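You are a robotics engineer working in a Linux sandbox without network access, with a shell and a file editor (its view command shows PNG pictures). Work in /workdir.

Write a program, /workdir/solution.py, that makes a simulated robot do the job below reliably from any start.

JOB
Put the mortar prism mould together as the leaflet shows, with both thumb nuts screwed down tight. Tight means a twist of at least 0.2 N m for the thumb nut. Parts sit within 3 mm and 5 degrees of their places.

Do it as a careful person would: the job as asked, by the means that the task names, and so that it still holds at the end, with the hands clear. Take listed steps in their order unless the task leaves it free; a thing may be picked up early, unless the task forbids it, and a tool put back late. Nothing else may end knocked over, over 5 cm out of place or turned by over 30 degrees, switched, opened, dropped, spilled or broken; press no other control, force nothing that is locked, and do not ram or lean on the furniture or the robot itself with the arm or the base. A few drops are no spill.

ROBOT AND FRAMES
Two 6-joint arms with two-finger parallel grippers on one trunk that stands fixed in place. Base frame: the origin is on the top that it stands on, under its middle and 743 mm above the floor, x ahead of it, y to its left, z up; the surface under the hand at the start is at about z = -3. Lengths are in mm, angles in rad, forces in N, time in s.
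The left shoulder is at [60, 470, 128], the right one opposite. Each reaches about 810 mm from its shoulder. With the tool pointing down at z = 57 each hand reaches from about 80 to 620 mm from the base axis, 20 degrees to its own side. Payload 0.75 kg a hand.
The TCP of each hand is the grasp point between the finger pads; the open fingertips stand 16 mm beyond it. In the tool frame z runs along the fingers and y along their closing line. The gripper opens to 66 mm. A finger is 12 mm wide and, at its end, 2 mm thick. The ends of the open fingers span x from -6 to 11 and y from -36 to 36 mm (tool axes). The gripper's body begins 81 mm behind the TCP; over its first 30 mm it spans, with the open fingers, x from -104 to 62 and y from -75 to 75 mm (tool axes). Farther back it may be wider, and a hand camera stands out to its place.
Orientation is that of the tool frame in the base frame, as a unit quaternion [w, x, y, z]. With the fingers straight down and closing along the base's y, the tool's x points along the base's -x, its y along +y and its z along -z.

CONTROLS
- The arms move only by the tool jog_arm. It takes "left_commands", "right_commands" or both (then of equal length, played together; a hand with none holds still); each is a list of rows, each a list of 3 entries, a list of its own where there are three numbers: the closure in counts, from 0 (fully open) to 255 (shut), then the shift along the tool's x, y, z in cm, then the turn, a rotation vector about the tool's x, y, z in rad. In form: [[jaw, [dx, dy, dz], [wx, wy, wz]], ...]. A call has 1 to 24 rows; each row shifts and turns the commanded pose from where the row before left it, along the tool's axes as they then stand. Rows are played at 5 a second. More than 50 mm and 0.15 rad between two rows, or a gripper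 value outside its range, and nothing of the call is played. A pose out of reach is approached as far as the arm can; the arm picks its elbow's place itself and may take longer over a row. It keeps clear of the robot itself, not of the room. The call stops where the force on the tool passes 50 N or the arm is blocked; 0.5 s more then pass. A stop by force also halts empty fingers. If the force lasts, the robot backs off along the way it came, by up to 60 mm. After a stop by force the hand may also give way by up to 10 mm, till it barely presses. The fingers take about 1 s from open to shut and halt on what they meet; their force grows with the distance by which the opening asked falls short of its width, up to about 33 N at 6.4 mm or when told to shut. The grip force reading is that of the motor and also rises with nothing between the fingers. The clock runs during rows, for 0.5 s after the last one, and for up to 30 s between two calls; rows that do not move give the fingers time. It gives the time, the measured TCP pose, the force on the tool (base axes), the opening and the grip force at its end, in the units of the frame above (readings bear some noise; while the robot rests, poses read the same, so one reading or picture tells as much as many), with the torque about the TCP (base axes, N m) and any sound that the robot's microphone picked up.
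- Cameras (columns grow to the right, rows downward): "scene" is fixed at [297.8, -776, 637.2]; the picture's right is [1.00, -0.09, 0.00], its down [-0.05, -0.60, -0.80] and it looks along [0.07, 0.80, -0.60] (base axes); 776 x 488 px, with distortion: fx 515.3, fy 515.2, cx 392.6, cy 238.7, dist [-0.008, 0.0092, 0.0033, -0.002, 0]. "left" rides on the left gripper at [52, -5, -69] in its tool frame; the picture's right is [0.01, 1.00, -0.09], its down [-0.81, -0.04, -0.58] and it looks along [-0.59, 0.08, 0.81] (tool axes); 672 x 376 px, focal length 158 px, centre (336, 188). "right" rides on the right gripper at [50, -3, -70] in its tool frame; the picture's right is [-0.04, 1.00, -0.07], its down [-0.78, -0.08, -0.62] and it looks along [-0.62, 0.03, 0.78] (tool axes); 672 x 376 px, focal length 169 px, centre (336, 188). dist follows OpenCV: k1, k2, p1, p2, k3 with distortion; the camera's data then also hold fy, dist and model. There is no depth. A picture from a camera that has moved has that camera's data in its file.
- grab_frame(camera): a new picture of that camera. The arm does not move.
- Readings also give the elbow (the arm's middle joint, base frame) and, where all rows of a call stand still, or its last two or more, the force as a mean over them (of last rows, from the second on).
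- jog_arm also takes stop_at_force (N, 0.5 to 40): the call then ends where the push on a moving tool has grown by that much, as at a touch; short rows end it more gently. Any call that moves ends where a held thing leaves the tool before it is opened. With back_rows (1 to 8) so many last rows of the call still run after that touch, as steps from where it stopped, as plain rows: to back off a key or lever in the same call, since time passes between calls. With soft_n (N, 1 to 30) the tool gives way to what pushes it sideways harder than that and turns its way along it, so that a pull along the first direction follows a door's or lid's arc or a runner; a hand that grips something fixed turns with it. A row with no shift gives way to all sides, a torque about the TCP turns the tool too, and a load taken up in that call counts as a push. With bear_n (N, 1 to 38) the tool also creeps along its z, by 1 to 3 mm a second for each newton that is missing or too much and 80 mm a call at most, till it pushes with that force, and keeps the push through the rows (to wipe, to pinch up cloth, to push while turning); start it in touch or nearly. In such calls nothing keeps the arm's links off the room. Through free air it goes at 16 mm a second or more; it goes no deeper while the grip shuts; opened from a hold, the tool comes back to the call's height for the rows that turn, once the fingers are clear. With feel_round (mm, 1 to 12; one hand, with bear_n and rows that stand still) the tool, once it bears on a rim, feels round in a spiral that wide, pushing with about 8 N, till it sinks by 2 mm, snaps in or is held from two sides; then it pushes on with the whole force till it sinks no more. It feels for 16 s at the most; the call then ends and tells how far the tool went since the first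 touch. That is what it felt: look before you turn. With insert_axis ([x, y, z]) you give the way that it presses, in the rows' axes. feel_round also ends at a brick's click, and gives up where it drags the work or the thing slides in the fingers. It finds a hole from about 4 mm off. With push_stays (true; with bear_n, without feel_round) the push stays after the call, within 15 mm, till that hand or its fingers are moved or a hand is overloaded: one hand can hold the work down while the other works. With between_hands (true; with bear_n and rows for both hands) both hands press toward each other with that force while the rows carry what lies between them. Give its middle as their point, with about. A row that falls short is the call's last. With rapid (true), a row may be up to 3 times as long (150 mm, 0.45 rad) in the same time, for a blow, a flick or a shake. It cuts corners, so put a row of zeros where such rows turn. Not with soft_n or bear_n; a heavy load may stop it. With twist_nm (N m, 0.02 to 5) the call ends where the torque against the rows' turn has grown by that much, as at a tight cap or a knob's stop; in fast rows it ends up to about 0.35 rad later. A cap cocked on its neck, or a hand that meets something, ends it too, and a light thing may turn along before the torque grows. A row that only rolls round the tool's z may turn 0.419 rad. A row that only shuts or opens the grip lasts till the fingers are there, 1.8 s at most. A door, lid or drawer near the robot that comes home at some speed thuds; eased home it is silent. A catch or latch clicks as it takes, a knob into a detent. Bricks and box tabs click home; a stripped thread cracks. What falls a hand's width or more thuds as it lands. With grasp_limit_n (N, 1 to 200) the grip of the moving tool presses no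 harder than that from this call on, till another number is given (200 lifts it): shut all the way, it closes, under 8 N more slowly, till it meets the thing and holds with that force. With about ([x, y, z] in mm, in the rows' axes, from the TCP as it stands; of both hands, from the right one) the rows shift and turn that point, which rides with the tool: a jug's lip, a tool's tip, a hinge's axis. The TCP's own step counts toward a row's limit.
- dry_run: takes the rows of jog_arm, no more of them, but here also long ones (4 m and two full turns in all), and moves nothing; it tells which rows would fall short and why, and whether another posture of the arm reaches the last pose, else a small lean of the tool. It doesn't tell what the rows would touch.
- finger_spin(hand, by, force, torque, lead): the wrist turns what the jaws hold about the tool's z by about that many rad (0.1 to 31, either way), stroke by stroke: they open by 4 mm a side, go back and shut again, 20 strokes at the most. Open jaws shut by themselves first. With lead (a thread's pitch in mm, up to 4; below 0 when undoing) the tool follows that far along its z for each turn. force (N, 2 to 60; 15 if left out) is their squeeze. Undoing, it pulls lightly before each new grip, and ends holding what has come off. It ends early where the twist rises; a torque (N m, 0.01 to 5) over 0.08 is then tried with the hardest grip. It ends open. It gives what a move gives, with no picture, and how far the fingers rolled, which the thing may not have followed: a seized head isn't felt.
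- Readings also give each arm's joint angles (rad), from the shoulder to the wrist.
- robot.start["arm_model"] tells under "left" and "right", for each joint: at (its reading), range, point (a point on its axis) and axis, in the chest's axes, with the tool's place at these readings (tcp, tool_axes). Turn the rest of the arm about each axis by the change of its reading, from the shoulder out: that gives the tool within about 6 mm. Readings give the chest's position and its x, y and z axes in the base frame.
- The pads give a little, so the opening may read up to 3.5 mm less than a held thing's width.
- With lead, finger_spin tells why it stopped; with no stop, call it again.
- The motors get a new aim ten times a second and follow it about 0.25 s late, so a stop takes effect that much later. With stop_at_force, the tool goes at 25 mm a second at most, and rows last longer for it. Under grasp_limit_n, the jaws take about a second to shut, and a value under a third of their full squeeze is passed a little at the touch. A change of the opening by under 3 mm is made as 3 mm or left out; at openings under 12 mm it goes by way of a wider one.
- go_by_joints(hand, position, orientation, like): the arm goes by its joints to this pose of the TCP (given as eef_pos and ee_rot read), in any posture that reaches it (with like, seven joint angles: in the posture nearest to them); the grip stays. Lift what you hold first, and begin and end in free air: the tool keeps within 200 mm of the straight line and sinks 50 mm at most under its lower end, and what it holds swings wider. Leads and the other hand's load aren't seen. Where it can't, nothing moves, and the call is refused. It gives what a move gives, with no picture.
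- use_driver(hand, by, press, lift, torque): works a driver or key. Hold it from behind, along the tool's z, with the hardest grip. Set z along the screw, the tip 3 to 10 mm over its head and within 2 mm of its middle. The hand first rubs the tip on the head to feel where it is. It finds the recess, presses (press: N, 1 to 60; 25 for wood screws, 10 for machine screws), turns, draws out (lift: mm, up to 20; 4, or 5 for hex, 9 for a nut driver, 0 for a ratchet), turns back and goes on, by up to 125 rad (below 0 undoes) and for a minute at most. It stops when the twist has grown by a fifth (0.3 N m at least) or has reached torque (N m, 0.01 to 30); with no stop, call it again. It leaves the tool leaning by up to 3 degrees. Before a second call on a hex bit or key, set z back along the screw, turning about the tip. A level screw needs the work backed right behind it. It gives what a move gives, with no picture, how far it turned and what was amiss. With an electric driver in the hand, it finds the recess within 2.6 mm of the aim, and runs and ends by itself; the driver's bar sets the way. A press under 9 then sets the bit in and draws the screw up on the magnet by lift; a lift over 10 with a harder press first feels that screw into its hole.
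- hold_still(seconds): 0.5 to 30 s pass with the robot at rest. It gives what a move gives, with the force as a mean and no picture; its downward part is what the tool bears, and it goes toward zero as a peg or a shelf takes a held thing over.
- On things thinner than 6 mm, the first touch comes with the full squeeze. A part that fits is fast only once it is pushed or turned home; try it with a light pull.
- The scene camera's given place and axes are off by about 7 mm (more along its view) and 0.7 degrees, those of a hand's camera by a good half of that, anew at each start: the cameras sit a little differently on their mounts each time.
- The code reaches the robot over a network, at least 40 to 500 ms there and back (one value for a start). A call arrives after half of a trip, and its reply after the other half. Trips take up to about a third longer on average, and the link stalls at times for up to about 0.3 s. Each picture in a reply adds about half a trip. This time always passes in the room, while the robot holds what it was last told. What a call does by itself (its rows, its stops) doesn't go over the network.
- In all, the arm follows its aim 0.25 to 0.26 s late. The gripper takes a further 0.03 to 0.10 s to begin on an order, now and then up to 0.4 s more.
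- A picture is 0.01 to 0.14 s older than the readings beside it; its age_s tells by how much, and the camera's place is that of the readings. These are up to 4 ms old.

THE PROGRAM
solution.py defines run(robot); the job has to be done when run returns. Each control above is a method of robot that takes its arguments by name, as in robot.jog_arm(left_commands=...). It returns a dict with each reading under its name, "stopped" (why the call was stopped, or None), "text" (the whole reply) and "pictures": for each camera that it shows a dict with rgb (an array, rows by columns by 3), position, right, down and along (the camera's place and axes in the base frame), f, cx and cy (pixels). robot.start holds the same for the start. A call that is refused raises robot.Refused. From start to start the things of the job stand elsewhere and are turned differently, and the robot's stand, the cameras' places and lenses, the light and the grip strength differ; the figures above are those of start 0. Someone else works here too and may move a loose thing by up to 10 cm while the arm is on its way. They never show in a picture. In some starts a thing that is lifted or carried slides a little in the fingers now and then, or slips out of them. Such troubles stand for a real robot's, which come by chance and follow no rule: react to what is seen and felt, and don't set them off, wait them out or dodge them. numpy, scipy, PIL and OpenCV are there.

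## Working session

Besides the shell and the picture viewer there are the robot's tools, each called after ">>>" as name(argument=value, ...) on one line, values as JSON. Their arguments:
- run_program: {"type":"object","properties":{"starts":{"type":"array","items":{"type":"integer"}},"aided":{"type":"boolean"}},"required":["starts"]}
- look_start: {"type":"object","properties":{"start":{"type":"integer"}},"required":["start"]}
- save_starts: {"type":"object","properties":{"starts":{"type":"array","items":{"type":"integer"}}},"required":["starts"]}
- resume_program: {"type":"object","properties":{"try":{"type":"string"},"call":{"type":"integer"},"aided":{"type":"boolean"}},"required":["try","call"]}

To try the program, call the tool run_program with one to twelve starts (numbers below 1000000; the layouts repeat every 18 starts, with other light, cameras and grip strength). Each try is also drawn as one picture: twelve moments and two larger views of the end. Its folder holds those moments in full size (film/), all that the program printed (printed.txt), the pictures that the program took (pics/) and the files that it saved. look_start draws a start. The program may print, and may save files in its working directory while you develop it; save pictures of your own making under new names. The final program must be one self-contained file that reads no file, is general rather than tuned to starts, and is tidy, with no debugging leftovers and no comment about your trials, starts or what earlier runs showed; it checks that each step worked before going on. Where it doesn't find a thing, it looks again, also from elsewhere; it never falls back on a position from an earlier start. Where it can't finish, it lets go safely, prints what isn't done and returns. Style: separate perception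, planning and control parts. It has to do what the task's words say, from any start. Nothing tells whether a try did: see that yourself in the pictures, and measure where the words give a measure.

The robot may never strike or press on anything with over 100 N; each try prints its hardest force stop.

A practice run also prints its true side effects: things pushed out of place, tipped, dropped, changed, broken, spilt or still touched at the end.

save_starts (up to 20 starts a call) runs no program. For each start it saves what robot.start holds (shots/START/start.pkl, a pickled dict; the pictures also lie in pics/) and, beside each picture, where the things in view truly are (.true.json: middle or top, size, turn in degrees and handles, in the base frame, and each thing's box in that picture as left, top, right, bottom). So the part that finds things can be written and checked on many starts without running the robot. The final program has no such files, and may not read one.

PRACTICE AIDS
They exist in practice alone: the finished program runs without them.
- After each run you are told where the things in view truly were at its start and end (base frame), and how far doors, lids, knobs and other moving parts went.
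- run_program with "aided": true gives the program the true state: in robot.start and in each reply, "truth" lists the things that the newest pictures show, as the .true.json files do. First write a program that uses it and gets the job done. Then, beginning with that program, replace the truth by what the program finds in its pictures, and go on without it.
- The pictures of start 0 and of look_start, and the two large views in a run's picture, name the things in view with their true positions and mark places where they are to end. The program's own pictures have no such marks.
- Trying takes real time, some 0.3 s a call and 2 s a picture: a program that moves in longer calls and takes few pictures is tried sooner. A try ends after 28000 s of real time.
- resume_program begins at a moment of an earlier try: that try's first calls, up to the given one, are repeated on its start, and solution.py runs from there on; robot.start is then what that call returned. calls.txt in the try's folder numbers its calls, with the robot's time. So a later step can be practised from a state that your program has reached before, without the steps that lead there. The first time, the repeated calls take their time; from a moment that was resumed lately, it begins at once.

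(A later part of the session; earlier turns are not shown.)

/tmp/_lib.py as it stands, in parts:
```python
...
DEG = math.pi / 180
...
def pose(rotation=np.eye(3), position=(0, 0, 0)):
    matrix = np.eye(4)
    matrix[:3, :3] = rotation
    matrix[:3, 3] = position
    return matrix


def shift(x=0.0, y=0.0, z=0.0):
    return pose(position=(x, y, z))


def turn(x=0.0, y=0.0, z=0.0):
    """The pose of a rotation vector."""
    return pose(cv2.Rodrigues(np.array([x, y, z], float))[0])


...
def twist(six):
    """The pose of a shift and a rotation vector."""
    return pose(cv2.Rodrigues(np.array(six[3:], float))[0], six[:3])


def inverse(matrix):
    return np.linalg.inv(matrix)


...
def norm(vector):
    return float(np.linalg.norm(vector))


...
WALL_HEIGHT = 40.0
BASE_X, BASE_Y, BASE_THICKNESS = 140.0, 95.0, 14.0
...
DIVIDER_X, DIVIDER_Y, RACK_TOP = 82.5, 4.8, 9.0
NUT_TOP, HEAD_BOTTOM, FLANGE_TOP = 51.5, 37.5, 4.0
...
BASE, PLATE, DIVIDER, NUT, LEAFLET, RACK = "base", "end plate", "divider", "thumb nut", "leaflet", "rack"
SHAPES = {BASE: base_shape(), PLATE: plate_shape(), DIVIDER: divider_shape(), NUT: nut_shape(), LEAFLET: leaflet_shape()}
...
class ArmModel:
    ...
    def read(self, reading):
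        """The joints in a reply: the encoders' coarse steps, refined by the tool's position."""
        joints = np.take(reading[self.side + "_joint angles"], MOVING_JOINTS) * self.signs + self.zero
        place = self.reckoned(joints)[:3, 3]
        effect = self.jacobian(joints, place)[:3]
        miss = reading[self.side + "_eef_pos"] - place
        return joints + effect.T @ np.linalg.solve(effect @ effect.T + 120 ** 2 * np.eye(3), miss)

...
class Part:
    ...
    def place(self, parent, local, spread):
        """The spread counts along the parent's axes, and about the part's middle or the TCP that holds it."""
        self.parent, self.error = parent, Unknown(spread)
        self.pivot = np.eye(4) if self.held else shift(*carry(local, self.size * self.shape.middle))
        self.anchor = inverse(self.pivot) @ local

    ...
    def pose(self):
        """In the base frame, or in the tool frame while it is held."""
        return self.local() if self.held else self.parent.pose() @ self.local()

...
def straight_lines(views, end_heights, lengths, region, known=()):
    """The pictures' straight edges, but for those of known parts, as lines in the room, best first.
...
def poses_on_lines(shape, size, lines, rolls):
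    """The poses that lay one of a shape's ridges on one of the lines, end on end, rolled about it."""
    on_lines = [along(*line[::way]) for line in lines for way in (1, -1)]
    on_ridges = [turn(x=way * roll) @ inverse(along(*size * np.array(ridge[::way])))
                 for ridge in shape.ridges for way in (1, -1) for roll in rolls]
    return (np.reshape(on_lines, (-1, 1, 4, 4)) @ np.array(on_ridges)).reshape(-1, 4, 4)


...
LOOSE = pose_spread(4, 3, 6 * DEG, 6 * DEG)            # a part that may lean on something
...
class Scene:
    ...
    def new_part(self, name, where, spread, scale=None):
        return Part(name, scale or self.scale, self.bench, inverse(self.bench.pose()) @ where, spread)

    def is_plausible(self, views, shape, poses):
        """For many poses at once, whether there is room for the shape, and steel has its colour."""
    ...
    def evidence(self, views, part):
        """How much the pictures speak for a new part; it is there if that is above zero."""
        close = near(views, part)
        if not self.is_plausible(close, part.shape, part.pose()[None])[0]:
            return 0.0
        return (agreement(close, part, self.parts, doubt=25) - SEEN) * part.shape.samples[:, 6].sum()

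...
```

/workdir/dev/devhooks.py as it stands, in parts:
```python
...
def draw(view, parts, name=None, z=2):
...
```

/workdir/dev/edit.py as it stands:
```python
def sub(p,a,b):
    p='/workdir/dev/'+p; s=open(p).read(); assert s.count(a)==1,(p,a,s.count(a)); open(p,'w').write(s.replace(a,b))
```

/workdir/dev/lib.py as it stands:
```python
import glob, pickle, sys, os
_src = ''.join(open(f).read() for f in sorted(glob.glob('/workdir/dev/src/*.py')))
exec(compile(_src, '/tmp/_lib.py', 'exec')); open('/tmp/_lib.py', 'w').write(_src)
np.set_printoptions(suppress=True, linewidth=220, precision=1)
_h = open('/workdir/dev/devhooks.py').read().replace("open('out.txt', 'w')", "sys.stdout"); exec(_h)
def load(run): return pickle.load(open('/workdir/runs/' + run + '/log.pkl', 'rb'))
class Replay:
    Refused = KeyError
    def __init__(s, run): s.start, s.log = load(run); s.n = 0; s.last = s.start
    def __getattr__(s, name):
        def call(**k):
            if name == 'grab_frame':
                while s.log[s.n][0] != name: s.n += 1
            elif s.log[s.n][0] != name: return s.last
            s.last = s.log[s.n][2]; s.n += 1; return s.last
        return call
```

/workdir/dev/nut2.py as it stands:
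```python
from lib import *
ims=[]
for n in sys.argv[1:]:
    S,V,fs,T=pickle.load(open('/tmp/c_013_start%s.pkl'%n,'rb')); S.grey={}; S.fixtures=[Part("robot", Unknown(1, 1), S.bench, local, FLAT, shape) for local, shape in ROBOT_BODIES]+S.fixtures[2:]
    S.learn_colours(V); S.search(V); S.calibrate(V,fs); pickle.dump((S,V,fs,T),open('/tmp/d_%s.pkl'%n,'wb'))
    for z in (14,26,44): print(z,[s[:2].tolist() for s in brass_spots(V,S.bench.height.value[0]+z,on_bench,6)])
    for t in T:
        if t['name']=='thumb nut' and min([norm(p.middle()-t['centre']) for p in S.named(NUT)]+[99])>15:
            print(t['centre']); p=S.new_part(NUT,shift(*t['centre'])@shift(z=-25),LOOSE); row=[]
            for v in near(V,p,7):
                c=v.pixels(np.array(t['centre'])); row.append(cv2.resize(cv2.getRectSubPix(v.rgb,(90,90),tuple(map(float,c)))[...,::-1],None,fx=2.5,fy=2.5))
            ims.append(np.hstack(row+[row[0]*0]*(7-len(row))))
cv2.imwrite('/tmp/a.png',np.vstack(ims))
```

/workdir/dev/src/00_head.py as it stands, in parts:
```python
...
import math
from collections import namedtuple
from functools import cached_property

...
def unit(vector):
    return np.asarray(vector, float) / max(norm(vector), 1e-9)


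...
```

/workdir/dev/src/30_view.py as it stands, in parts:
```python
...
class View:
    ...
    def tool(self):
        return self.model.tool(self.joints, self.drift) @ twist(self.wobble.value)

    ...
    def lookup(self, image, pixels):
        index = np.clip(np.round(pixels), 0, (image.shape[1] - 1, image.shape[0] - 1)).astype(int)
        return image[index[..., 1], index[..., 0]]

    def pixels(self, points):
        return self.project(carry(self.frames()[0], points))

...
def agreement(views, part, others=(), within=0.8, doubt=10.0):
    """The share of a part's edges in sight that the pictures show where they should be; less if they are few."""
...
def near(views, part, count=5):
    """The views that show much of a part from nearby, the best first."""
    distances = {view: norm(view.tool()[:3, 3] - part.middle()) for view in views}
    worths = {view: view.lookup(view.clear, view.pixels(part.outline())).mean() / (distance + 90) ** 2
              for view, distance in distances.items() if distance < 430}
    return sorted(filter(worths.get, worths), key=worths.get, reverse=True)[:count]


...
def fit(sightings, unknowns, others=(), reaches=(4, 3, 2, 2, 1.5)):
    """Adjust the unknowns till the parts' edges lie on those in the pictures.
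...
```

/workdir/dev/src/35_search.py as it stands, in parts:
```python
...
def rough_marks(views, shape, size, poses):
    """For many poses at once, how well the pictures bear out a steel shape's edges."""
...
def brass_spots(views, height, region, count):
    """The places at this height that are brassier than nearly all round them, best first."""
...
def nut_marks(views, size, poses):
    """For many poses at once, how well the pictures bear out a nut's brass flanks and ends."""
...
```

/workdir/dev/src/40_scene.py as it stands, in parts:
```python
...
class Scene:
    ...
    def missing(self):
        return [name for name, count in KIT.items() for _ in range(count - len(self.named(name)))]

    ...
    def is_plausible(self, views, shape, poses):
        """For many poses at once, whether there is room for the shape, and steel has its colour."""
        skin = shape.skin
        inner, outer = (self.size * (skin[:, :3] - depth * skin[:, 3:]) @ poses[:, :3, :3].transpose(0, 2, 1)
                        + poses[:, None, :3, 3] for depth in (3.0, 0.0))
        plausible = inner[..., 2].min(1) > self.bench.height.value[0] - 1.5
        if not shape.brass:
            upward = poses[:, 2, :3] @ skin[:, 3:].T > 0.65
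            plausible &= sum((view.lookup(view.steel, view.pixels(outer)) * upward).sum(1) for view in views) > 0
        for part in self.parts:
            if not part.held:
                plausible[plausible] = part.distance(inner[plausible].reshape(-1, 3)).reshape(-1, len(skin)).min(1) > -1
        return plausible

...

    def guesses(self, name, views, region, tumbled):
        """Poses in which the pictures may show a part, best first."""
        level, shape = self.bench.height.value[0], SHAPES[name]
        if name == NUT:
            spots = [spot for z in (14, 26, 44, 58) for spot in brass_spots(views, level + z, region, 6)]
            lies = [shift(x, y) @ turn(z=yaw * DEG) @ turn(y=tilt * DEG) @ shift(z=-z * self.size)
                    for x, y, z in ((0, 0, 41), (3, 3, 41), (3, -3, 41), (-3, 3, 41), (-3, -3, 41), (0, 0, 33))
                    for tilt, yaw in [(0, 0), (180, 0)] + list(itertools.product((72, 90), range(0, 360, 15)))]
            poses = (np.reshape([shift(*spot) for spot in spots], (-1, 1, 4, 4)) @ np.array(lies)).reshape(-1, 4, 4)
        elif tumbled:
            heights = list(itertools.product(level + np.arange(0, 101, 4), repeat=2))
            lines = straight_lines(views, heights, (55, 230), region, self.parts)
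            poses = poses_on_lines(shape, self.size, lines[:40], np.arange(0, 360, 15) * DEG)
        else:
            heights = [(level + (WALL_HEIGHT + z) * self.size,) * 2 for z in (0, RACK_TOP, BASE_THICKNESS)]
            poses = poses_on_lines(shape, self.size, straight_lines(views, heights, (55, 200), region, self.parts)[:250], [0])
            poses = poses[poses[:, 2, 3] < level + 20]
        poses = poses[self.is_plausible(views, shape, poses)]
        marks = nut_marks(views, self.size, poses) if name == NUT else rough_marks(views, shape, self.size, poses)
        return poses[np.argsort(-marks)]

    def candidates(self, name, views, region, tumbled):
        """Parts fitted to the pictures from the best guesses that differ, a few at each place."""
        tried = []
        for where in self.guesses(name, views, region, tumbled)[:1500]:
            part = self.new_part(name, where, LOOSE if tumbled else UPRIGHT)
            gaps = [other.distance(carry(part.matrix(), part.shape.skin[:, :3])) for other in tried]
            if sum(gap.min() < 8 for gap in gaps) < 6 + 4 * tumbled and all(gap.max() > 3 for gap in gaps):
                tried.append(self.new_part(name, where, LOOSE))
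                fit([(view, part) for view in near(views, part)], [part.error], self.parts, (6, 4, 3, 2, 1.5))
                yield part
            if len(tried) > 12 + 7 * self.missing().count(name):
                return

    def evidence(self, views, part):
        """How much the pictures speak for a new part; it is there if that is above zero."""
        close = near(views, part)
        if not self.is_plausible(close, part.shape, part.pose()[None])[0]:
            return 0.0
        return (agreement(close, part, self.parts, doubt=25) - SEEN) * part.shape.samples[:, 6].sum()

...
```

```bash
cd /workdir/dev; python3 - <<'E'
from edit import sub
s=open('src/40_scene.py').read()
a=s.index("            spots = [spot for z"); b=s.index('        elif tumbled:')
s=s[:a]+'''            spots = [spot for z in (14, 26, 44, 58) for spot in brass_spots(views, level + z, region, 5)]
            poses = np.reshape([nuts_about(views, self.size, spot) for spot in spots], (-1, 4, 4))
'''+s[b:]
open('src/40_scene.py','w').write(s)
s=open('src/35_search.py').read()
s+='''def nuts_about(views, size, spot):
    """A few poses of a nut with one end at this spot, shaken into line with the pictures."""
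    views = [view for view in views if view.lookup(view.clear, view.pixels(spot)) and norm(view.tool()[:3, 3] - spot) < 430]
    ways = [(0, 0), (180, 0)] + list(itertools.product((75, 95), range(0, 360, 15)))
    poses = np.array([shift(*spot) @ turn(z=yaw * DEG) @ turn(y=tilt * DEG) @ shift(z=-z * size)
                      for tilt, yaw in ways for z in (2, 10, 36, 44)])
    poses, random = poses[np.argsort(-nut_marks(views, size, poses))[:5]], np.random.default_rng(0)
    middle = shift(z=size * NUT_TOP / 2)
    for reach in (3.0, 2.5, 1.5):
        shakes = [middle @ twist(six) @ inverse(middle) for six in reach * random.normal(0, [1, 1, 1, 0.03, 0.03, 0], (50, 6))]
        shaken = poses[:, None] @ np.array([np.eye(4)] + shakes)
        best = nut_marks(views, size, shaken.reshape(-1, 4, 4)).reshape(len(poses), -1).argmax(1)
        poses = shaken[np.arange(len(poses)), best]
    return poses


'''
open('src/35_search.py','w').write(s)
E
tail -25 src/35_search.py | head -12; (python3 surv1.py 18 19 20 24 25 26 > /tmp/o1 &  python3 surv1.py 21 22 23 27 28 29 > /tmp/o2; wait); cat /tmp/o1 /tmp/o2 | grep -v "search\|new div"
```

```text
        aside /= np.linalg.norm(aside, axis=2, keepdims=True)
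        for offset, outward in ((heights * axis + radii * aside, aside), (heights * axis - radii * aside, -aside),
                                (NUT_TOP * axis, axis), (0 * axis, -axis)):
            pixels = view.pixels(mouth + size * offset)
            normals = view.pixels(mouth + size * offset + outward) - pixels
            marks += view.support(pixels, normals / (np.linalg.norm(normals, axis=2, keepdims=True) + 1e-9), True).sum(1)
    return marks


def nuts_about(views, size, spot):
    """A few poses of a nut with one end at this spot, shaken into line with the pictures."""
    views = [view for view in views if view.lookup(view.clear, view.pixels(spot)) and norm(view.tool()[:3, 3] - spot) < 430]
18
     new end plate [ 378.   -364.27   18.65] novelty 1.00 0.58
     new end plate [ 372.01 -165.97   17.05] novelty 1.00 0.48
     new thumb nut [249.31 402.43   9.25] novelty 0.99 0.66
  scale 0.9484 0.9536 z -5.9 -3 9 4s maxdrift [0.9 1.2 0.7 | 0.17 0.13 0.19] [0.85, 0.89, 0.88, 0.92, 0.92, 0.82, 0.9, 0.84]
  MISSING ['thumb nut'] [([250.0, 405.0, 10.0], 86), ([290.0, 358.0, 14.0], 98)]
19
     new end plate [ 280.27 -376.77   11.35] novelty 1.00 0.74
     new end plate [ 252.23 -500.52   14.91] novelty 1.00 0.74
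     new thumb nut [539.9   70.15   7.19] novelty 1.00 0.76
     new thumb nut [284.15  16.14  14.86] novelty 0.98 0.59
  scale 1.0367 1.0393 z -9.9 -9 9 1s maxdrift [1.1 0.6 1.0 | 0.23 0.14 0.11] [0.8, 0.83, 0.87, 0.87, 0.86, 0.88, 0.91, 0.9, 0.72]
20
     new end plate [ 334.81 -192.36   15.42] novelty 1.00 0.80
     new end plate [ 270.7  -387.52   16.94] novelty 1.00 0.71
     new thumb nut [484.23 187.14   8.14] novelty 1.00 0.81
     new thumb nut [476.32  45.48   7.91] novelty 1.00 0.74
  scale 0.9828 0.9893 z -8.8 -6 10 1s maxdrift [1.2 1.0 0.7 | 0.13 0.12 0.13] [0.82, 0.89, 0.87, 0.95, 0.95, 0.94, 0.93, 0.79, 0.76]
24
     new end plate [ 332.12 -421.06   11.58] novelty 1.00 0.49
     new end plate [ 188.61 -279.81   10.27] novelty 1.00 0.48
     new thumb nut [435.51 357.68   6.6 ] novelty 1.00 0.75
     new thumb nut [263.09 326.22   6.93] novelty 0.96 0.76
  scale 0.9491 0.9536 z -10.9 -5 10 1s maxdrift [1.5 1.3 1.2 | 0.22 0.29 0.17] [0.77, 0.93, 0.77, 0.9, 0.78, 0.59, 0.73, 0.83, 0.77]
  OFF divider [-9.21 -1.62  1.09] lean 0.2 0
25
     new end plate [ 215.61 -436.95   16.9 ] novelty 1.00 0.79
     new end plate [ 368.46 -291.65   14.31] novelty 1.00 0.74
     new thumb nut [385.04 298.61  13.72] novelty 1.00 0.85
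     new thumb nut [252.68 342.44   8.72] novelty 0.99 0.78
  scale 0.9484 0.9500 z -6.6 -2 9 1s maxdrift [1.0 0.6 0.8 | 0.11 0.13 0.10] [0.81, 0.79, 0.78, 0.92, 0.84, 0.88, 0.89, 0.85, 0.8]
26
     new end plate [ 328.83 -276.61   10.54] novelty 1.00 0.75
     new end plate [ 341.88 -368.8    10.84] novelty 1.00 0.70
     new thumb nut [506.92 183.46   8.12] novelty 1.00 0.74
     new thumb nut [370.86 337.71  13.33] novelty 0.94 0.73
  scale 0.9915 0.9964 z -12.6 -7 9 1s maxdrift [1.6 0.7 0.7 | 0.16 0.16 0.14] [0.83, 0.82, 0.8, 0.85, 0.93, 0.92, 0.91, 0.9, 0.8]
  OFF thumb nut [-4.22  1.84  6.84] lean 86.0 86
21
     new end plate [ 356.82 -224.56   16.26] novelty 1.00 0.71
     new end plate [ 358.22 -414.64   19.7 ] novelty 1.00 0.67
     new thumb nut [501.5  278.84  15.01] novelty 1.00 0.74
     new thumb nut [537.26 386.41   6.48] novelty 1.00 0.72
  scale 1.0484 1.0500 z -3.9 0 10 1s maxdrift [0.9 0.6 0.7 | 0.10 0.13 0.11] [0.81, 0.83, 0.86, 0.93, 0.94, 0.87, 0.87, 0.85, 0.78]
22
     new end plate [ 370.24 -314.82    7.42] novelty 1.00 0.71
     new end plate [ 403.52 -187.84   10.16] novelty 1.00 0.68
     new thumb nut [469.27 163.16   2.94] novelty 1.00 0.84
     new thumb nut [509.48 360.79   3.49] novelty 1.00 0.85
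  scale 0.9278 0.9286 z -12.4 -8 9 1s maxdrift [1.2 0.7 0.6 | 0.16 0.15 0.14] [0.83, 0.74, 0.95, 0.83, 0.93, 0.87, 0.92, 0.85, 0.85]
  OFF divider [-7.36  4.62  1.83] lean 0.0 0
  OFF divider [-7.45  4.29  2.1 ] lean 0.1 0
  OFF divider [-7.73  4.67  2.44] lean 0.1 0
  OFF thumb nut [-5.85  5.22  2.66] lean 85.5 86
  OFF thumb nut [-6.94  6.02  3.92] lean 87.8 86
23
     new end plate [ 136.51 -259.41   14.59] novelty 1.00 0.84
     new end plate [ 377.63 -231.23   14.66] novelty 1.00 0.70
     new thumb nut [536.37 417.02   7.81] novelty 1.00 0.88
     new thumb nut [418.38  26.89   5.57] novelty 1.00 0.77
  scale 1.0431 1.0500 z -8.4 -6 9 1s maxdrift [1.2 1.2 0.6 | 0.18 0.09 0.17] [0.83, 0.87, 0.77, 0.89, 0.95, 0.93, 0.9, 0.9, 0.88]
27
     new end plate [ 257.27 -314.35   13.41] novelty 1.00 0.88
     new end plate [ 263.16 -386.82   13.81] novelty 1.00 0.68
     new thumb nut [396.83  88.43   7.4 ] novelty 1.00 0.72
  scale 1.0723 1.0750 z -8.1 -6 10 5s maxdrift [1.1 0.8 0.9 | 0.19 0.17 0.13] [0.79, 0.86, 0.83, 0.7, 0.88, 0.89, 0.93, 0.71]
  OFF divider [-17.78   2.97  -0.3 ] lean 0.0 0
  MISSING ['thumb nut'] [([401.0, 84.0, 8.0], 86), ([180.0, 307.0, 12.0], 97)]
28
     new end plate [ 403.09 -183.93   11.32] novelty 1.00 0.71
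     new end plate [ 168.62 -226.08   13.02] novelty 1.00 0.64
     new thumb nut [506.32 254.     5.72] novelty 1.00 0.80
     new thumb nut [225.36 436.87   7.06] novelty 0.99 0.55
  scale 1.0105 1.0107 z -9.4 -4 9 1s maxdrift [1.1 0.7 0.6 | 0.15 0.12 0.13] [0.82, 0.81, 0.84, 0.84, 0.91, 0.89, 0.92, 0.84, 0.64]
29
     new end plate [ 205.24 -242.92   11.83] novelty 1.00 0.82
     new end plate [ 350.63 -278.69   13.46] novelty 1.00 0.69
     new thumb nut [366.7  222.3    6.24] novelty 1.00 0.76
     new thumb nut [267.17 356.05   8.61] novelty 1.00 0.76
  scale 0.9492 0.9500 z -11.1 -7 9 1s maxdrift [0.9 0.7 0.9 | 0.14 0.15 0.11] [0.87, 0.88, 0.82, 0.9, 0.91, 0.89, 0.9, 0.78, 0.81]
```

```bash
cd /workdir/dev; cat > nut3.py <<'E'
from lib import *
S,V,fs,T=pickle.load(open('/tmp/d_18.pkl','rb'))
reg=lambda p: np.linalg.norm(p[...,:2]-(290,358),axis=-1)<40
sp=brass_spots(V,S.bench.height.value[0]+14,reg,3); print(sp); ims=[]
for P in nuts_about(V,S.size,sp[0]):
    p=S.new_part(NUT,P,LOOSE); print(p.middle(),P[:3,2],S.is_plausible(V,p.shape,P[None]),nut_marks(V,S.size,P[None]))
    c=near(V,p); fit([(v,p) for v in c],[p.error],S.parts,(6,4,3,2,1.5)); print('   ',p.middle(),p.pose()[:3,2],[agreement([v],p,S.parts) for v in c],S.evidence(V,p))
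    ims.append(np.hstack([cv2.getRectSubPix(draw(v,S.parts+[p],z=3),(300,200),tuple(map(float,3*v.pixels(np.array((290,358,14.)))))) for v in [V[i] for i in (0,3,4,8)]]))
cv2.imwrite('/tmp/a.png',np.vstack(ims[:3]))
E
python3 nut3.py
```

```text
[array([296.  , 376.  ,   8.07]), array([256.  , 376.  ,   8.07]), array([288.  , 336.  ,   8.07])]
[277.48 376.21  10.24] [ 1.   -0.05 -0.06] [False] [13.39]
    [276.83 382.16   1.37] [ 0.98 -0.07 -0.16] [np.float64(0.3972928646148648), np.float64(0.31133380953174133), np.float64(0.3506179234279054), np.float64(0.008847897126041313)] 0.0
[280.74 378.14   7.51] [ 0.9  -0.39  0.17] [False] [12.82]
    [275.59 375.41   8.06] [ 0.95 -0.29  0.08] [np.float64(0.41294629678228184), np.float64(0.33502583954832516), np.float64(0.3021489762887912)] 0.0
[277.93 372.44  13.38] [ 0.99  0.1  -0.12] [ True] [14.55]
    [276.55 380.55   3.68] [ 0.98 -0.04 -0.18] [np.float64(0.34261566526921733), np.float64(0.27228973446724314), np.float64(0.26836540378847873), np.float64(0.011151387171724179)] 0.0
[281.76 374.82  11.21] [-0.88 -0.34  0.34] [ True] [13.77]
    [276.66 375.19   7.69] [-0.86 -0.36  0.35] [np.float64(0.2789279546947), np.float64(0.24190205794794462), np.float64(0.2811685769897618), np.float64(0.005588105133607645)] -21.27316918734037
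[278.43 382.29   6.45] [-0.92  0.38 -0.08] [ True] [13.97]
    [276.62 381.44   4.07] [-0.88  0.42 -0.23] [np.float64(0.28535787996718254), np.float64(0.20566067485404865), np.float64(0.2289709628704049), np.float64(0.0024510548602328136)] 0.0
```

View /tmp/a.png

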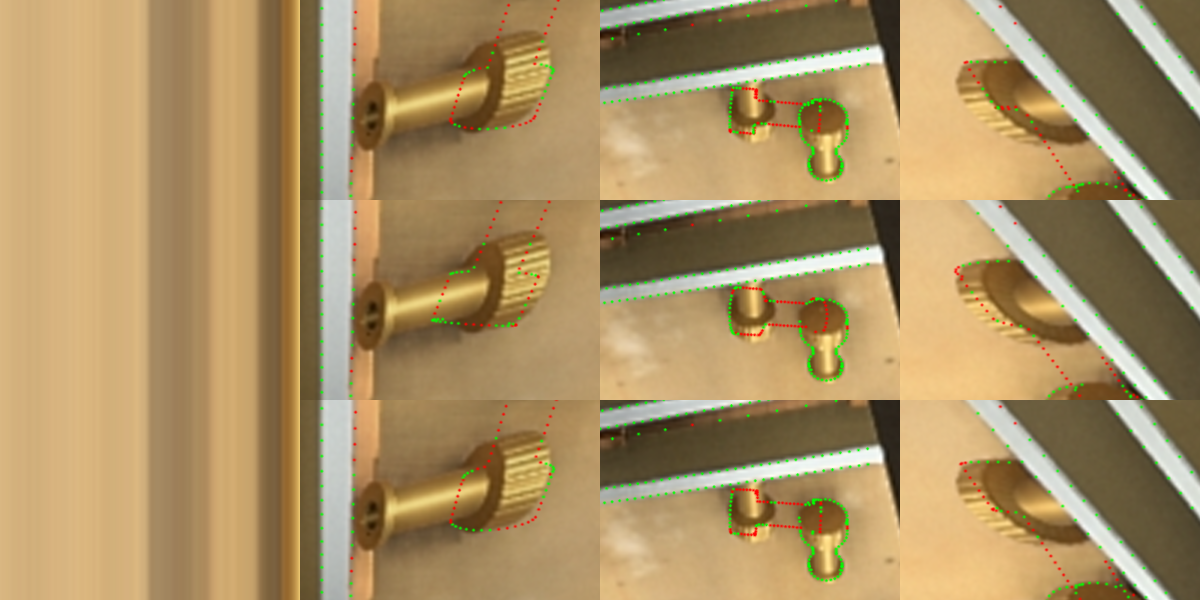

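```bash
cd /workdir/dev; python3 - <<'E'
from edit import sub
s=open('src/35_search.py').read()
s=s[:s.index('def nuts_about')]+'''def best_variants(poses, variants, marks_of):
    """For each pose, the best of these changes to it."""
    changed = poses[:, None] @ np.array(variants)
    return changed[np.arange(len(poses)), marks_of(changed.reshape(-1, 4, 4)).reshape(-1, len(variants)).argmax(1)]


def nuts_about(views, size, spot):
    """Poses of a nut that has one end at this spot, shaken into line with the pictures."""
    views = [view for view in views if view.lookup(view.clear, view.pixels(spot)) and norm(view.tool()[:3, 3] - spot) < 430]
    marks_of, random, middle = partial(nut_marks, views, size), np.random.default_rng(0), shift(z=size * NUT_TOP / 2)
    ways = [turn(), turn(y=math.pi)] + [turn(z=yaw * DEG) @ turn(y=85 * DEG) for yaw in range(0, 360, 20)]
    poses = best_variants(shift(*spot) @ np.array(ways),
                          [shift(0, y, -z * size) for y in (-5, 0, 5) for z in (2, 10, 34, 40, 46)], marks_of)
    for reach in (3.0, 2.5, 1.5):
        shakes = reach * random.normal(0, [1, 1, 1, 0.04, 0.04, 0], (40, 6))
        poses = best_variants(poses, [turn()] + [middle @ twist(six) @ inverse(middle) for six in shakes], marks_of)
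    return poses


'''
open('src/35_search.py','w').write(s)
sub('src/00_head.py','import cached_property','import cached_property, partial')
sub('src/40_scene.py','''        marks = nut_marks(views, self.size, poses) if name == NUT else rough_marks(views, shape, self.size, poses)
        return poses[np.argsort(-marks)]
''','''        marks_of = partial(nut_marks, views, self.size) if name == NUT else partial(rough_marks, views, shape, self.size)
        for start, end in shape.ridges[:1]:
            lengthwise = [shift(*step * unit(np.subtract(end, start))) for step in range(-30, 31, 2)]
            poses = best_variants(poses[np.argsort(-marks_of(poses))[:300]], lengthwise, marks_of)
        return poses[np.argsort(-marks_of(poses))]
''')
sub('src/40_scene.py','agreement(close, part, self.parts, doubt=25)','agreement(close, part, self.parts, 1.1, 25)')
sub('src/40_scene.py','tumbled)[:1500]:','tumbled):')
E
(python3 surv1.py 18 19 20 24 25 26 > /tmp/o1 &  python3 surv1.py 21 22 23 27 28 29 > /tmp/o2; wait); cat /tmp/o1 /tmp/o2 | grep -v "search\|new "
```

```text
18
  scale 0.9486 0.9536 z -5.3 -3 12 5s maxdrift [1.1 0.9 1.4 | 0.18 0.14 0.22] [0.86, 0.89, 0.9, 0.89, 0.9, 0.82, 0.9, 0.85]
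  MISSING ['thumb nut'] [([250.0, 405.0, 10.0], 86), ([290.0, 358.0, 14.0], 98)]
19
  scale 1.0374 1.0393 z -11.8 -9 19 4s maxdrift [1.0 0.7 1.0 | 0.17 0.18 0.13] [0.8, 0.9, 0.9, 0.86, 0.88, 0.9, 0.69, 0.81, 0.72]
20
  scale 0.9825 0.9893 z -8.6 -6 13 1s maxdrift [1.1 1.0 0.7 | 0.13 0.12 0.13] [0.82, 0.89, 0.87, 0.94, 0.95, 0.95, 0.94, 0.78, 0.77]
24
  scale 0.9481 0.9536 z -10.8 -5 17 4s maxdrift [1.1 0.8 0.7 | 0.19 0.17 0.18] [0.78, 0.93, 0.91, 0.93, 0.93, 0.83, 0.76, 0.83, 0.74]
25
  scale 0.9483 0.9500 z -6.4 -2 13 1s maxdrift [1.0 0.6 0.7 | 0.11 0.13 0.12] [0.81, 0.79, 0.79, 0.92, 0.85, 0.88, 0.89, 0.86, 0.8]
26
  scale 0.9916 0.9964 z -12.6 -7 13 1s maxdrift [1.6 0.7 0.7 | 0.15 0.16 0.13] [0.83, 0.82, 0.8, 0.93, 0.92, 0.85, 0.91, 0.9, 0.83]
  OFF divider [-5.51  2.57  5.33] lean 0.2 0
  OFF thumb nut [-4.37  2.78  6.39] lean 87.3 86
21
  scale 1.0476 1.0500 z -2.9 0 11 1s maxdrift [1.1 0.6 0.8 | 0.10 0.09 0.13] [0.81, 0.86, 0.83, 0.94, 0.93, 0.83, 0.87, 0.84, 0.79]
22
  scale 0.9275 0.9286 z -12.0 -8 19 3s maxdrift [1.0 0.8 0.7 | 0.18 0.18 0.17] [0.83, 0.83, 0.95, 0.89, 0.92, 0.92, 0.85, 0.86, 0.69]
  OFF divider [-7.38  4.32  1.89] lean 0.2 0
  OFF divider [-7.44  3.74  2.4 ] lean 0.2 0
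  OFF divider [-7.66  4.26  2.56] lean 0.2 0
  OFF thumb nut [-6.03  5.13  2.13] lean 85.4 86
  OFF thumb nut [-6.62  5.17  3.24] lean 87.5 86
23
  scale 1.0435 1.0500 z -9.4 -6 12 1s maxdrift [1.3 1.3 0.5 | 0.19 0.11 0.15] [0.83, 0.77, 0.91, 0.68, 0.89, 0.94, 0.46, 0.9, 0.88]
  OFF divider [-181.83 -478.19  -10.23] lean 0.4 0
  OFF end plate [-68.54 622.64   9.47] lean 0.1 0
27
  scale 1.0720 1.0750 z -8.6 -6 13 6s maxdrift [1.2 0.9 0.9 | 0.18 0.19 0.12] [0.78, 0.85, 0.84, 0.86, 0.9, 0.84, 0.87, 0.73]
  OFF divider [-6.94  3.88  1.68] lean 0.2 0
  OFF divider [-6.86  3.25  3.27] lean 0.0 0
  MISSING ['thumb nut'] [([401.0, 84.0, 8.0], 86), ([180.0, 307.0, 12.0], 97)]
28
  scale 1.0114 1.0107 z -9.4 -4 18 1s maxdrift [1.3 0.8 1.1 | 0.15 0.12 0.16] [0.82, 0.81, 0.84, 0.89, 0.91, 0.92, 0.65, 0.83, 0.66]
  OFF end plate [-57.89 380.45   2.68] lean 98.3 0
29
  scale 0.9483 0.9500 z -10.3 -7 13 1s maxdrift [1.0 0.7 0.8 | 0.18 0.17 0.13] [0.87, 0.88, 0.82, 0.92, 0.91, 0.9, 0.88, 0.79, 0.82]
```

```bash
cd /workdir/dev; python3 - <<'E'
from edit import sub
sub('src/35_search.py','def best_variants(','''def ranked(poses, marks_of, middle):
    """The poses by their marks, with no more than a few at one place."""
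    poses = poses[np.argsort(-marks_of(poses))]
    cells, counts = map(tuple, np.round((poses @ np.r_[middle, 1])[:, :2] / 25)), defaultdict(itertools.count)
    return poses[[next(counts[cell]) < 5 for cell in cells]]


def best_variants(''')
sub('src/00_head.py','import namedtuple','import defaultdict, namedtuple')
sub('src/40_scene.py','poses[np.argsort(-marks_of(poses))[:300]]','ranked(poses, marks_of, shape.middle)[:200]')
sub('src/40_scene.py','return poses[np.argsort(-marks_of(poses))]','return ranked(poses, marks_of, shape.middle)')
sub('src/40_scene.py','< 6 + 4 * tumbled and','< 4 + 6 * tumbled and')
sub('src/40_scene.py','len(tried) > 12 + 7 * self.missing().count(name)','len(tried) > 20 + 3 * len(self.missing())')
sub('nut3.py','for P in nuts_about(V,S.size,sp[0]):','for P in nuts_about(V,S.size,sp[0])[5:9]:')
E
(python3 surv1.py 23 28 19 > /tmp/o1 &  python3 nut3.py; wait); cat /tmp/o1
```

```text
[array([296.  , 376.  ,   8.07]), array([256.  , 376.  ,   8.07]), array([288.  , 336.  ,   8.07])]
[284.78 370.31   9.94] [ 0.53  0.84 -0.14] [ True] [13.26]
    [286.53 372.08   9.63] [ 0.5   0.83 -0.24] [np.float64(0.2444479012135672), np.float64(0.16452380589784144), np.float64(0.19772463498309), np.float64(0.0044102056342507565)] -24.75011039152063
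[289.87 359.77   2.74] [-0.02  0.98  0.18] [False] [16.53]
    [289.76 358.1    6.53] [-0.01  1.    0.07] [np.float64(0.7095337612875576), np.float64(0.7234046630418072), np.float64(0.6564197784120386), 0.0, 0.0] 32.99026966913422
[290.06 360.69   2.61] [-0.04  0.98  0.18] [False] [16.7]
    [289.74 358.06   6.61] [-0.01  1.    0.06] [np.float64(0.6991560870203478), np.float64(0.7247015385344477), np.float64(0.6556916562623756), 0.0, 0.0] 32.73030426635355
[292.22 387.29   8.14] [-0.35  0.94 -0.04] [ True] [12.03]
    [293.08 384.22   7.65] [-0.29  0.96  0.01] [np.float64(0.15257521577427946), np.float64(0.2522223501549414), np.float64(0.009213771347422153), np.float64(0.1713088111403132)] -27.675473737329206
23
   search False ('end plate', 'divider') 49 [('e', 0.87, [136.0, -259.0, 15.0]), ('e', 0.76, [378.0, -231.0, 15.0]), ('d', 0.77, [133.0, -253.0, 14.0])]
     new end plate [ 136.5  -259.42   14.58] novelty 1.00 0.84
     new end plate [ 377.63 -231.24   14.66] novelty 1.00 0.70
     new divider [316.19 319.62  23.68] novelty 1.00 0.64
     new divider [308.45 224.05  24.6 ] novelty 1.00 0.69
     new divider [312.15 271.65  23.05] novelty 0.94 0.56
     new divider [319.97 367.45  23.17] novelty 1.00 0.61
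   search True ('thumb nut',) 27 [('t', 0.84, [536.0, 417.0, 8.0]), ('t', 0.83, [536.0, 417.0, 8.0]), ('t', 0.83, [536.0, 417.0, 8.0])]
     new thumb nut [536.26 417.17   7.9 ] novelty 1.00 0.88
     new thumb nut [418.26  26.95   5.94] novelty 1.00 0.76
  scale 1.0433 1.0500 z -8.9 -6 10 1s maxdrift [1.2 1.2 0.5 | 0.17 0.12 0.17] [0.83, 0.87, 0.77, 0.92, 0.89, 0.95, 0.92, 0.89, 0.87]
28
   search False ('end plate', 'divider') 45 [('e', 0.81, [403.0, -184.0, 11.0]), ('e', 0.75, [169.0, -226.0, 13.0]), ('e', 0.75, [170.0, -225.0, 17.0])]
     new end plate [ 403.09 -183.93   11.32] novelty 1.00 0.71
     new end plate [ 168.62 -226.08   13.02] novelty 1.00 0.64
     new divider [299.1  355.97  20.18] novelty 1.00 0.71
     new divider [297.53 308.86  20.61] novelty 0.88 0.63
     new divider [293.67 215.26  22.23] novelty 1.00 0.66
     new divider [295.   262.17  20.55] novelty 0.94 0.55
   search True ('thumb nut',) 27 [('t', 0.86, [506.0, 254.0, 6.0]), ('t', 0.86, [506.0, 254.0, 6.0]), ('t', 0.86, [506.0, 254.0, 6.0])]
     new thumb nut [506.4  254.01   5.72] novelty 1.00 0.79
     new thumb nut [223.71 435.28   8.35] novelty 0.98 0.57
  scale 1.0104 1.0107 z -9.5 -4 9 1s maxdrift [1.1 0.7 0.5 | 0.15 0.11 0.13] [0.82, 0.82, 0.84, 0.83, 0.89, 0.91, 0.92, 0.83, 0.68]
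19
   search False ('end plate', 'divider') 54 [('e', 0.82, [252.0, -501.0, 15.0]), ('e', 0.82, [252.0, -501.0, 15.0]), ('e', 0.81, [280.0, -377.0, 11.0])]
     new end plate [ 252.23 -500.52   14.91] novelty 1.00 0.73
     new end plate [ 280.28 -376.76   11.37] novelty 0.98 0.74
     new divider [271.47 203.22  20.65] novelty 1.00 0.67
     new divider [280.35 155.24  20.79] novelty 1.00 0.63
     new divider [266.28 107.1   22.18] novelty 1.00 0.68
     new divider [263.22  59.29  21.76] novelty 1.00 0.63
   search True ('thumb nut',) 27 [('t', 0.77, [540.0, 70.0, 7.0]), ('t', 0.76, [540.0, 70.0, 7.0]), ('t', 0.76, [540.0, 70.0, 7.0])]
     new thumb nut [540.15  70.     6.94] novelty 1.00 0.75
     new thumb nut [285.06  16.4   12.82] novelty 0.98 0.61
  scale 1.0369 1.0393 z -10.5 -9 10 1s maxdrift [1.0 0.7 1.0 | 0.17 0.17 0.13] [0.81, 0.87, 0.84, 0.9, 0.9, 0.86, 0.87, 0.9, 0.68]
```

View /tmp/a.png

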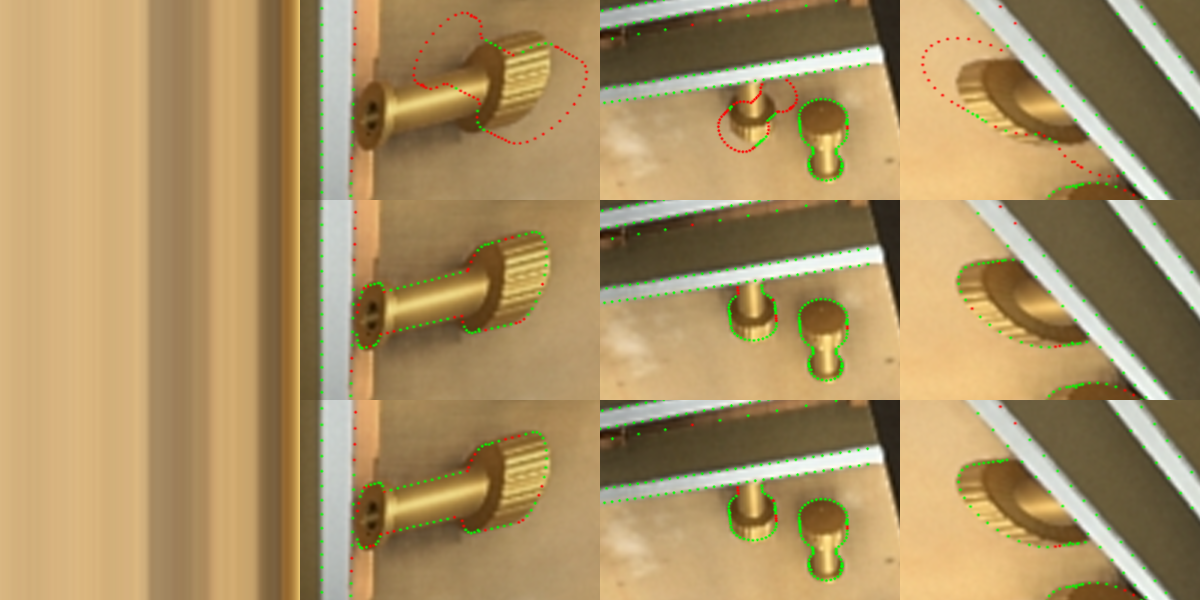

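```bash
cd /workdir/dev; python3 - <<'E'
from edit import sub
s=open('src/40_scene.py').read()
a=s.index('    def guesses(self'); b=s.index('    def candidates(self')
s=s[:a]+'''    def guesses(self, name, views, region, tumbled):
        """Poses in which the pictures may show a part, best first."""
        level, shape = self.bench.height.value[0], SHAPES[name]
        if name == NUT:
            spots = [spot for z in (14, 26, 44, 58) for spot in brass_spots(views, level + z, region, 5)]
            poses = np.reshape([nuts_about(views, self.size, spot) for spot in spots], (-1, 4, 4))
            return ranked(poses, partial(nut_marks, views, self.size), shape.middle)
        if tumbled:
            heights = list(itertools.product(level + np.arange(0, 101, 4), repeat=2))
            lines = straight_lines(views, heights, (55, 230), region, self.parts)
            poses = poses_on_lines(shape, self.size, lines[:40], np.arange(0, 360, 15) * DEG)
        else:
            heights = [(level + (WALL_HEIGHT + z) * self.size,) * 2 for z in (0, RACK_TOP, BASE_THICKNESS)]
            poses = poses_on_lines(shape, self.size, straight_lines(views, heights, (55, 200), region, self.parts)[:250], [0])
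            poses = poses[poses[:, 2, 3] < level + 20]
        marks_of = partial(rough_marks, views, shape, self.size)
        poses = ranked(poses[self.is_plausible(views, shape, poses)], marks_of, shape.middle)[:200]
        lengthwise = [shift(*step * unit(np.subtract(*shape.ridges[0]))) for step in range(-30, 31, 2)]
        return ranked(best_variants(poses, lengthwise, marks_of), marks_of, shape.middle)

'''+s[b:]
open('src/40_scene.py','w').write(s)
E
grep -h "load\|ROUTE\|TROUBLE\|bearings\|inserted\|\] left\|#\|closed" ../runs/011_start9/out.txt ../runs/011_start7/out.txt | cut -c1-170; python3 surv1.py 18 27 | grep -v "search\|new "
```

```text
ROUTE end plate 43 [('right', 10, array([323.,  22.,  11.]))]
TROUBLE the end plate isn't where it was
ROUTE end plate 52 [('right', 10, array([323.,  22.,  11.]))]
   closed 11.8 11.729023217484194 [-0.5 -1.4 0.5 | -0.71 0.19 -0.07]
  [004] load 0.77 [-0.4 0.1 0.5 | 1.01 0.11 0.23] 11.8
  [005] load 0.85 [-0.8 -0.1 4.1 | -0.60 0.98 -0.13] 11.8
   bearings 0.81 [-0.6 0.9 1.0 | 0.01 0.09 0.07]
  [006] load 0.85 [0.0 0.0 -0.0 | -0.01 0.04 -0.00] 11.8
   bearings 0.83 [-1.0 1.0 1.0 | 0.01 0.16 -0.00]
   inserted 1.420736797255291
  [007] left 0.93 [0.2 -0.7 1.7 | 0.28 -0.68 -0.13] [-0.4 0.0 0.9 | -0.05 -0.02 -0.02]
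ROUTE end plate 103 [('right', 10, array([ 301., -216.,   11.]))]
   closed 11.8 11.729023217484194 [-1.3 -1.4 0.4 | -0.52 0.59 0.20]
  [010] load 0.88 [0.6 0.0 0.3 | -0.12 0.79 -0.27] 11.8
  [011] load 0.86 [-0.1 -0.0 -0.0 | -0.06 0.05 0.07] 11.8
   bearings 0.61 [-0.2 1.1 -0.2 | -0.22 0.02 0.12]
  [012] load 0.82 [-0.0 -0.1 0.0 | -0.17 0.00 0.05] 11.8
   bearings 0.53 [-0.2 1.0 -0.3 | -0.23 0.09 0.30]
   inserted 1.1489922244694881
  [013] left 0.88 [0.8 -0.3 1.0 | 0.11 0.44 0.12] [-0.2 0.3 0.5 | -0.01 -0.01 0.01]
ROUTE thumb nut 158 [('left', -60, array([260., -67.,  11.])), ('right', 0, array([ 301., -216.,   17.]))]
   closed 28.1 28.920879166399384 [-0.1 -0.3 1.3 | 0.03 -0.08 0.31]
   #193 jog_arm stopped in row 5 (left hand): the held thing left the tool; the commanded pose is now the measured one ['stopped in row 5 (left hand): the held thing left
TROUBLE the left arm was stopped: stopped in row 5 (left hand): the held thing left the tool; the commanded pose is now the measured one
ROUTE end plate 43 [('right', 0, array([261.,  28.,  14.]))]
   closed 10.2 10.356368783658237 [0.5 -0.8 -0.2 | -0.07 -0.27 0.31]
  [002] load 0.69 [0.7 0.0 0.4 | -0.39 0.79 -0.18] 10.2
  [003] load 0.76 [0.0 -0.1 0.2 | -0.21 -0.17 0.06] 10.2
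   bearings 0.71 [-0.1 0.1 -0.2 | 0.07 0.07 -0.00]
  [004] load 0.74 [-0.0 -0.0 0.1 | -0.10 -0.04 0.02] 10.2
   bearings 0.61 [-0.8 0.0 0.2 | 0.11 0.20 0.18]
   inserted 0.7427014709841675
  [005] left 0.83 [0.0 -0.3 0.5 | 0.26 0.73 -0.10] [-0.1 0.0 0.3 | 0.04 -0.00 -0.01]
ROUTE end plate 91 [('right', 0, array([ 428., -103.,   14.]))]
   closed 10.2 10.356368783658237 [0.0 -2.9 -0.2 | -1.17 0.51 0.02]
  [008] load 0.76 [-3.3 0.0 8.4 | 0.93 -2.50 0.10] 10.2
  [009] load 0.74 [0.0 -0.0 0.1 | -0.05 -0.11 0.03] 10.2
   bearings 0.29 [-0.0 0.3 0.2 | -0.05 -0.01 0.02]
  [010] load 0.78 [-0.0 -0.0 -0.1 | 0.08 0.13 0.02] 10.2
   bearings 0.43 [0.1 -0.0 -0.1 | -0.05 -0.05 0.21]
   inserted 0.33271735273885206
  [011] left 0.89 [-0.6 -0.4 0.5 | 0.36 -0.35 0.07] [-0.1 -0.2 0.2 | 0.01 0.00 0.00]
ROUTE thumb nut 141 [('left', 60, array([291., -66.,  14.])), ('right', 0, array([ 428., -103.,   19.]))]
   closed 24.8 25.53625179532168 [2.0 0.1 0.3 | -0.03 -0.28 0.10]
  [014] load 0.75 [-2.2 0.1 -0.4 | -0.17 3.26 -0.08] 24.8
  [015] load 0.64 [-0.2 -0.1 0.7 | 0.77 -0.72 1.11] 24.8
   bearings 0.78 [-0.2 -0.7 0.6 | -0.05 0.06 0.02]
  [016] load 0.58 [-0.0 0.0 0.1 | 0.04 -0.12 0.10] 24.8
   bearings 0.73 [-0.3 -0.8 0.7 | -0.07 0.06 -0.02]
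   inserted 0.0779875227086464
  [017] left 0.83 [1.6 -1.0 0.0 | -0.00 0.00 -0.00] [-1.7 -0.2 1.5 | -0.03 0.11 -0.04]
ROUTE thumb nut 181 [('right', 0, array([ 428., -103.,   19.]))]
   closed 24.6 25.53625179532168 [-0.2 2.0 -0.8 | 0.24 -0.06 -0.04]
  [020] load 0.78 [-2.4 0.1 4.3 | 0.35 -0.16 0.00] 24.6
  [021] load 0.73 [0.2 -0.2 -0.0 | -0.18 -0.35 0.06] 24.8
   bearings 0.69 [-0.3 0.8 -0.8 | -0.06 -0.06 -0.05]
  [022] load 0.80 [0.2 0.0 -0.3 | 0.04 0.15 -0.00] 24.8
   bearings 0.71 [-0.2 0.7 -0.9 | -0.12 -0.09 -0.07]
   inserted 7.086575360396459
  [023] load 0.80 [-2.4 0.0 2.1 | -0.29 1.89 -0.00] 24.6
   #220 finger_spin None ['fingers rolled: 4.416', 'strokes: 5']
   #222 finger_spin the arm has no room for the strokes ['fingers rolled: 0.052', 'strokes: 3', 'stopped: the arm has no room for the strokes']
  [024] left 0.80 [-0.2 0.5 3.1 | 1.45 -0.05 -0.00] [-0.2 0.1 1.7 | -0.00 -0.08 0.00]
ROUTE thumb nut 231 [('left', -60, array([453., 253.,   3.])), ('left', 0, array([261.,  28.,  19.]))]
   closed 24.4 25.53625179532168 [-2.5 -2.2 -3.0 | -0.48 0.62 -0.19]
  [027] load 0.80 [-1.3 0.1 -4.1 | -0.13 -7.21 0.10] 24.4
  [028] load 0.81 [-0.7 -0.1 0.2 | 0.01 1.28 0.03] 24.4
   bearings 0.66 [-1.7 -0.4 -0.8 | -0.08 0.11 -0.05]
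  [029] load 0.78 [-0.2 -0.0 0.3 | -0.02 0.14 0.05] 24.4
   bearings 0.46 [-2.0 -0.2 -0.6 | -0.18 0.16 -0.14]
   inserted -0.5298558436966325
  [030] left 0.82 [-0.3 1.0 -0.0 | 0.00 -0.00 0.00] [-2.4 -0.0 -2.4 | 0.04 -0.06 -0.06]
ROUTE thumb nut 294 [('left', 0, array([261.,  28.,  19.]))]
   closed 24.6 25.53625179532168 [1.1 0.1 1.1 | -0.20 -0.29 0.09]
  [033] load 0.78 [-3.3 -0.1 1.6 | 0.43 1.34 -0.00] 24.6
  [034] load 0.77 [-0.9 0.0 0.9 | -0.17 0.29 -0.01] 24.6
   bearings 0.76 [-0.1 0.8 1.0 | -0.19 -0.05 0.04]
  [035] load 0.79 [0.3 -0.0 -0.3 | -0.08 -0.18 0.02] 24.6
   bearings 0.75 [-0.1 0.8 0.9 | -0.21 -0.08 0.09]
   inserted 6.2224876140974565
  [036] load 0.80 [-1.6 0.0 0.2 | -0.49 2.51 0.02] 24.0
   #335 finger_spin the arm has no room for the strokes ['fingers rolled: 3.194', 'strokes: 5', 'stopped: the arm has no room for the strokes']
  [037] left 0.82 [1.6 -0.3 3.7 | -0.29 -0.35 0.00] [-0.6 0.2 2.1 | -0.00 -0.04 -0.00]
ROUTE divider 344 [('left', 30, array([301., -94.,  14.]))]
   closed 0.0 9.079556193892152 [-2.5 -0.6 -17.0 | 0.00 0.67 0.89]
TROUBLE the fingers missed the divider
18
  scale 0.9487 0.9536 z -5.5 -3 9 4s maxdrift [0.9 0.8 0.7 | 0.19 0.11 0.19] [0.86, 0.89, 0.88, 0.91, 0.82, 0.91, 0.9, 0.85]
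  MISSING ['thumb nut'] [([250.0, 405.0, 10.0], 86), ([290.0, 358.0, 14.0], 98)]
27
  scale 1.0720 1.0750 z -7.9 -6 10 5s maxdrift [1.2 0.8 1.0 | 0.20 0.18 0.11] [0.79, 0.85, 0.84, 0.88, 0.83, 0.88, 0.93, 0.72]
  OFF divider [-7.07  3.95  0.04] lean 0.2 0
  MISSING ['thumb nut'] [([401.0, 84.0, 8.0], 86), ([180.0, 307.0, 12.0], 97)]
```

```bash
cd /workdir/dev; python3 - <<'E'
from edit import sub
sub('src/40_scene.py','''            return ranked(poses, partial(nut_marks''','''            return ranked(poses[self.is_plausible(views, shape, poses)], partial(nut_marks''')
sub('src/40_scene.py','self.bench.height.value[0] - 1.5','self.bench.height.value[0] - (9 if shape.brass else 2)')
E
python3 surv1.py 18 27 | grep -v "new div"; python3 nut2.py 27 | tail -4
```

```text
18
   search False ('end plate', 'divider') 48 [('e', 0.67, [376.0, -364.0, 22.0]), ('e', 0.67, [378.0, -364.0, 19.0]), ('e', 0.67, [378.0, -364.0, 19.0])]
     new end plate [ 375.52 -364.25   21.59] novelty 1.00 0.57
     new end plate [ 372.01 -166.33   16.78] novelty 1.00 0.46
   search True ('thumb nut',) 27 [('t', 0.65, [249.0, 402.0, 10.0]), ('t', 0.64, [249.0, 402.0, 9.0]), ('t', 0.57, [250.0, 399.0, 12.0])]
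     new thumb nut [249.23 402.22   9.54] novelty 0.99 0.60
   search True ('thumb nut',) 24 [('t', 0.47, [290.0, 349.0, 28.0]), ('t', 0.45, [289.0, 369.0, 16.0]), ('t', 0.44, [274.0, 327.0, 46.0])]
     new thumb nut [290.24 348.71  28.47] novelty 0.93 0.43
  scale 0.9487 0.9536 z -5.5 -3 9 4s maxdrift [0.9 0.8 0.7 | 0.19 0.11 0.19] [0.86, 0.89, 0.88, 0.91, 0.82, 0.91, 0.9, 0.85, 0.43]
  OFF thumb nut [ 0.24 -9.29 16.98] lean 64.4 98
27
   search False ('end plate', 'divider') 47 [('e', 0.91, [257.0, -314.0, 13.0]), ('e', 0.91, [257.0, -314.0, 13.0]), ('e', 0.9, [257.0, -314.0, 13.0])]
     new end plate [ 257.27 -314.36   13.4 ] novelty 1.00 0.88
     new end plate [ 263.16 -386.82   13.81] novelty 1.00 0.68
   search True ('thumb nut',) 27 [('t', 0.78, [396.0, 88.0, 7.0]), ('t', 0.77, [397.0, 88.0, 7.0]), ('t', 0.77, [397.0, 88.0, 7.0])]
     new thumb nut [396.24  88.4    7.4 ] novelty 1.00 0.73
   search True ('thumb nut',) 24 [('t', 0.48, [152.0, 108.0, -3.0]), ('t', 0.37, [173.0, 105.0, 3.0]), ('t', 0.36, [176.0, 105.0, 8.0])]
     new thumb nut [151.52 108.06  -3.34] novelty 0.97 0.43
  scale 1.0720 1.0750 z -7.9 -6 9 5s maxdrift [1.2 0.8 1.0 | 0.20 0.18 0.11] [0.79, 0.85, 0.84, 0.88, 0.83, 0.88, 0.93, 0.72, 0.43]
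  OFF divider [-7.07  3.95  0.04] lean 0.2 0
  OFF thumb nut [ -28.48 -198.94  -13.42] lean 82.7 97
14 [[420.0, 88.0], [376.0, 76.0], [152.0, 336.0], [156.0, 108.0], [132.0, 108.0], [152.0, 164.0]]
26 [[156.0, 316.0], [412.0, 88.0], [372.0, 80.0], [160.0, 104.0], [148.0, 156.0], [208.0, 100.0]]
44 [[168.0, 300.0], [368.0, 76.0], [164.0, 148.0], [164.0, 96.0], [284.0, 156.0], [284.0, 204.0]]
[180.0, 307.0, 12.0]
```

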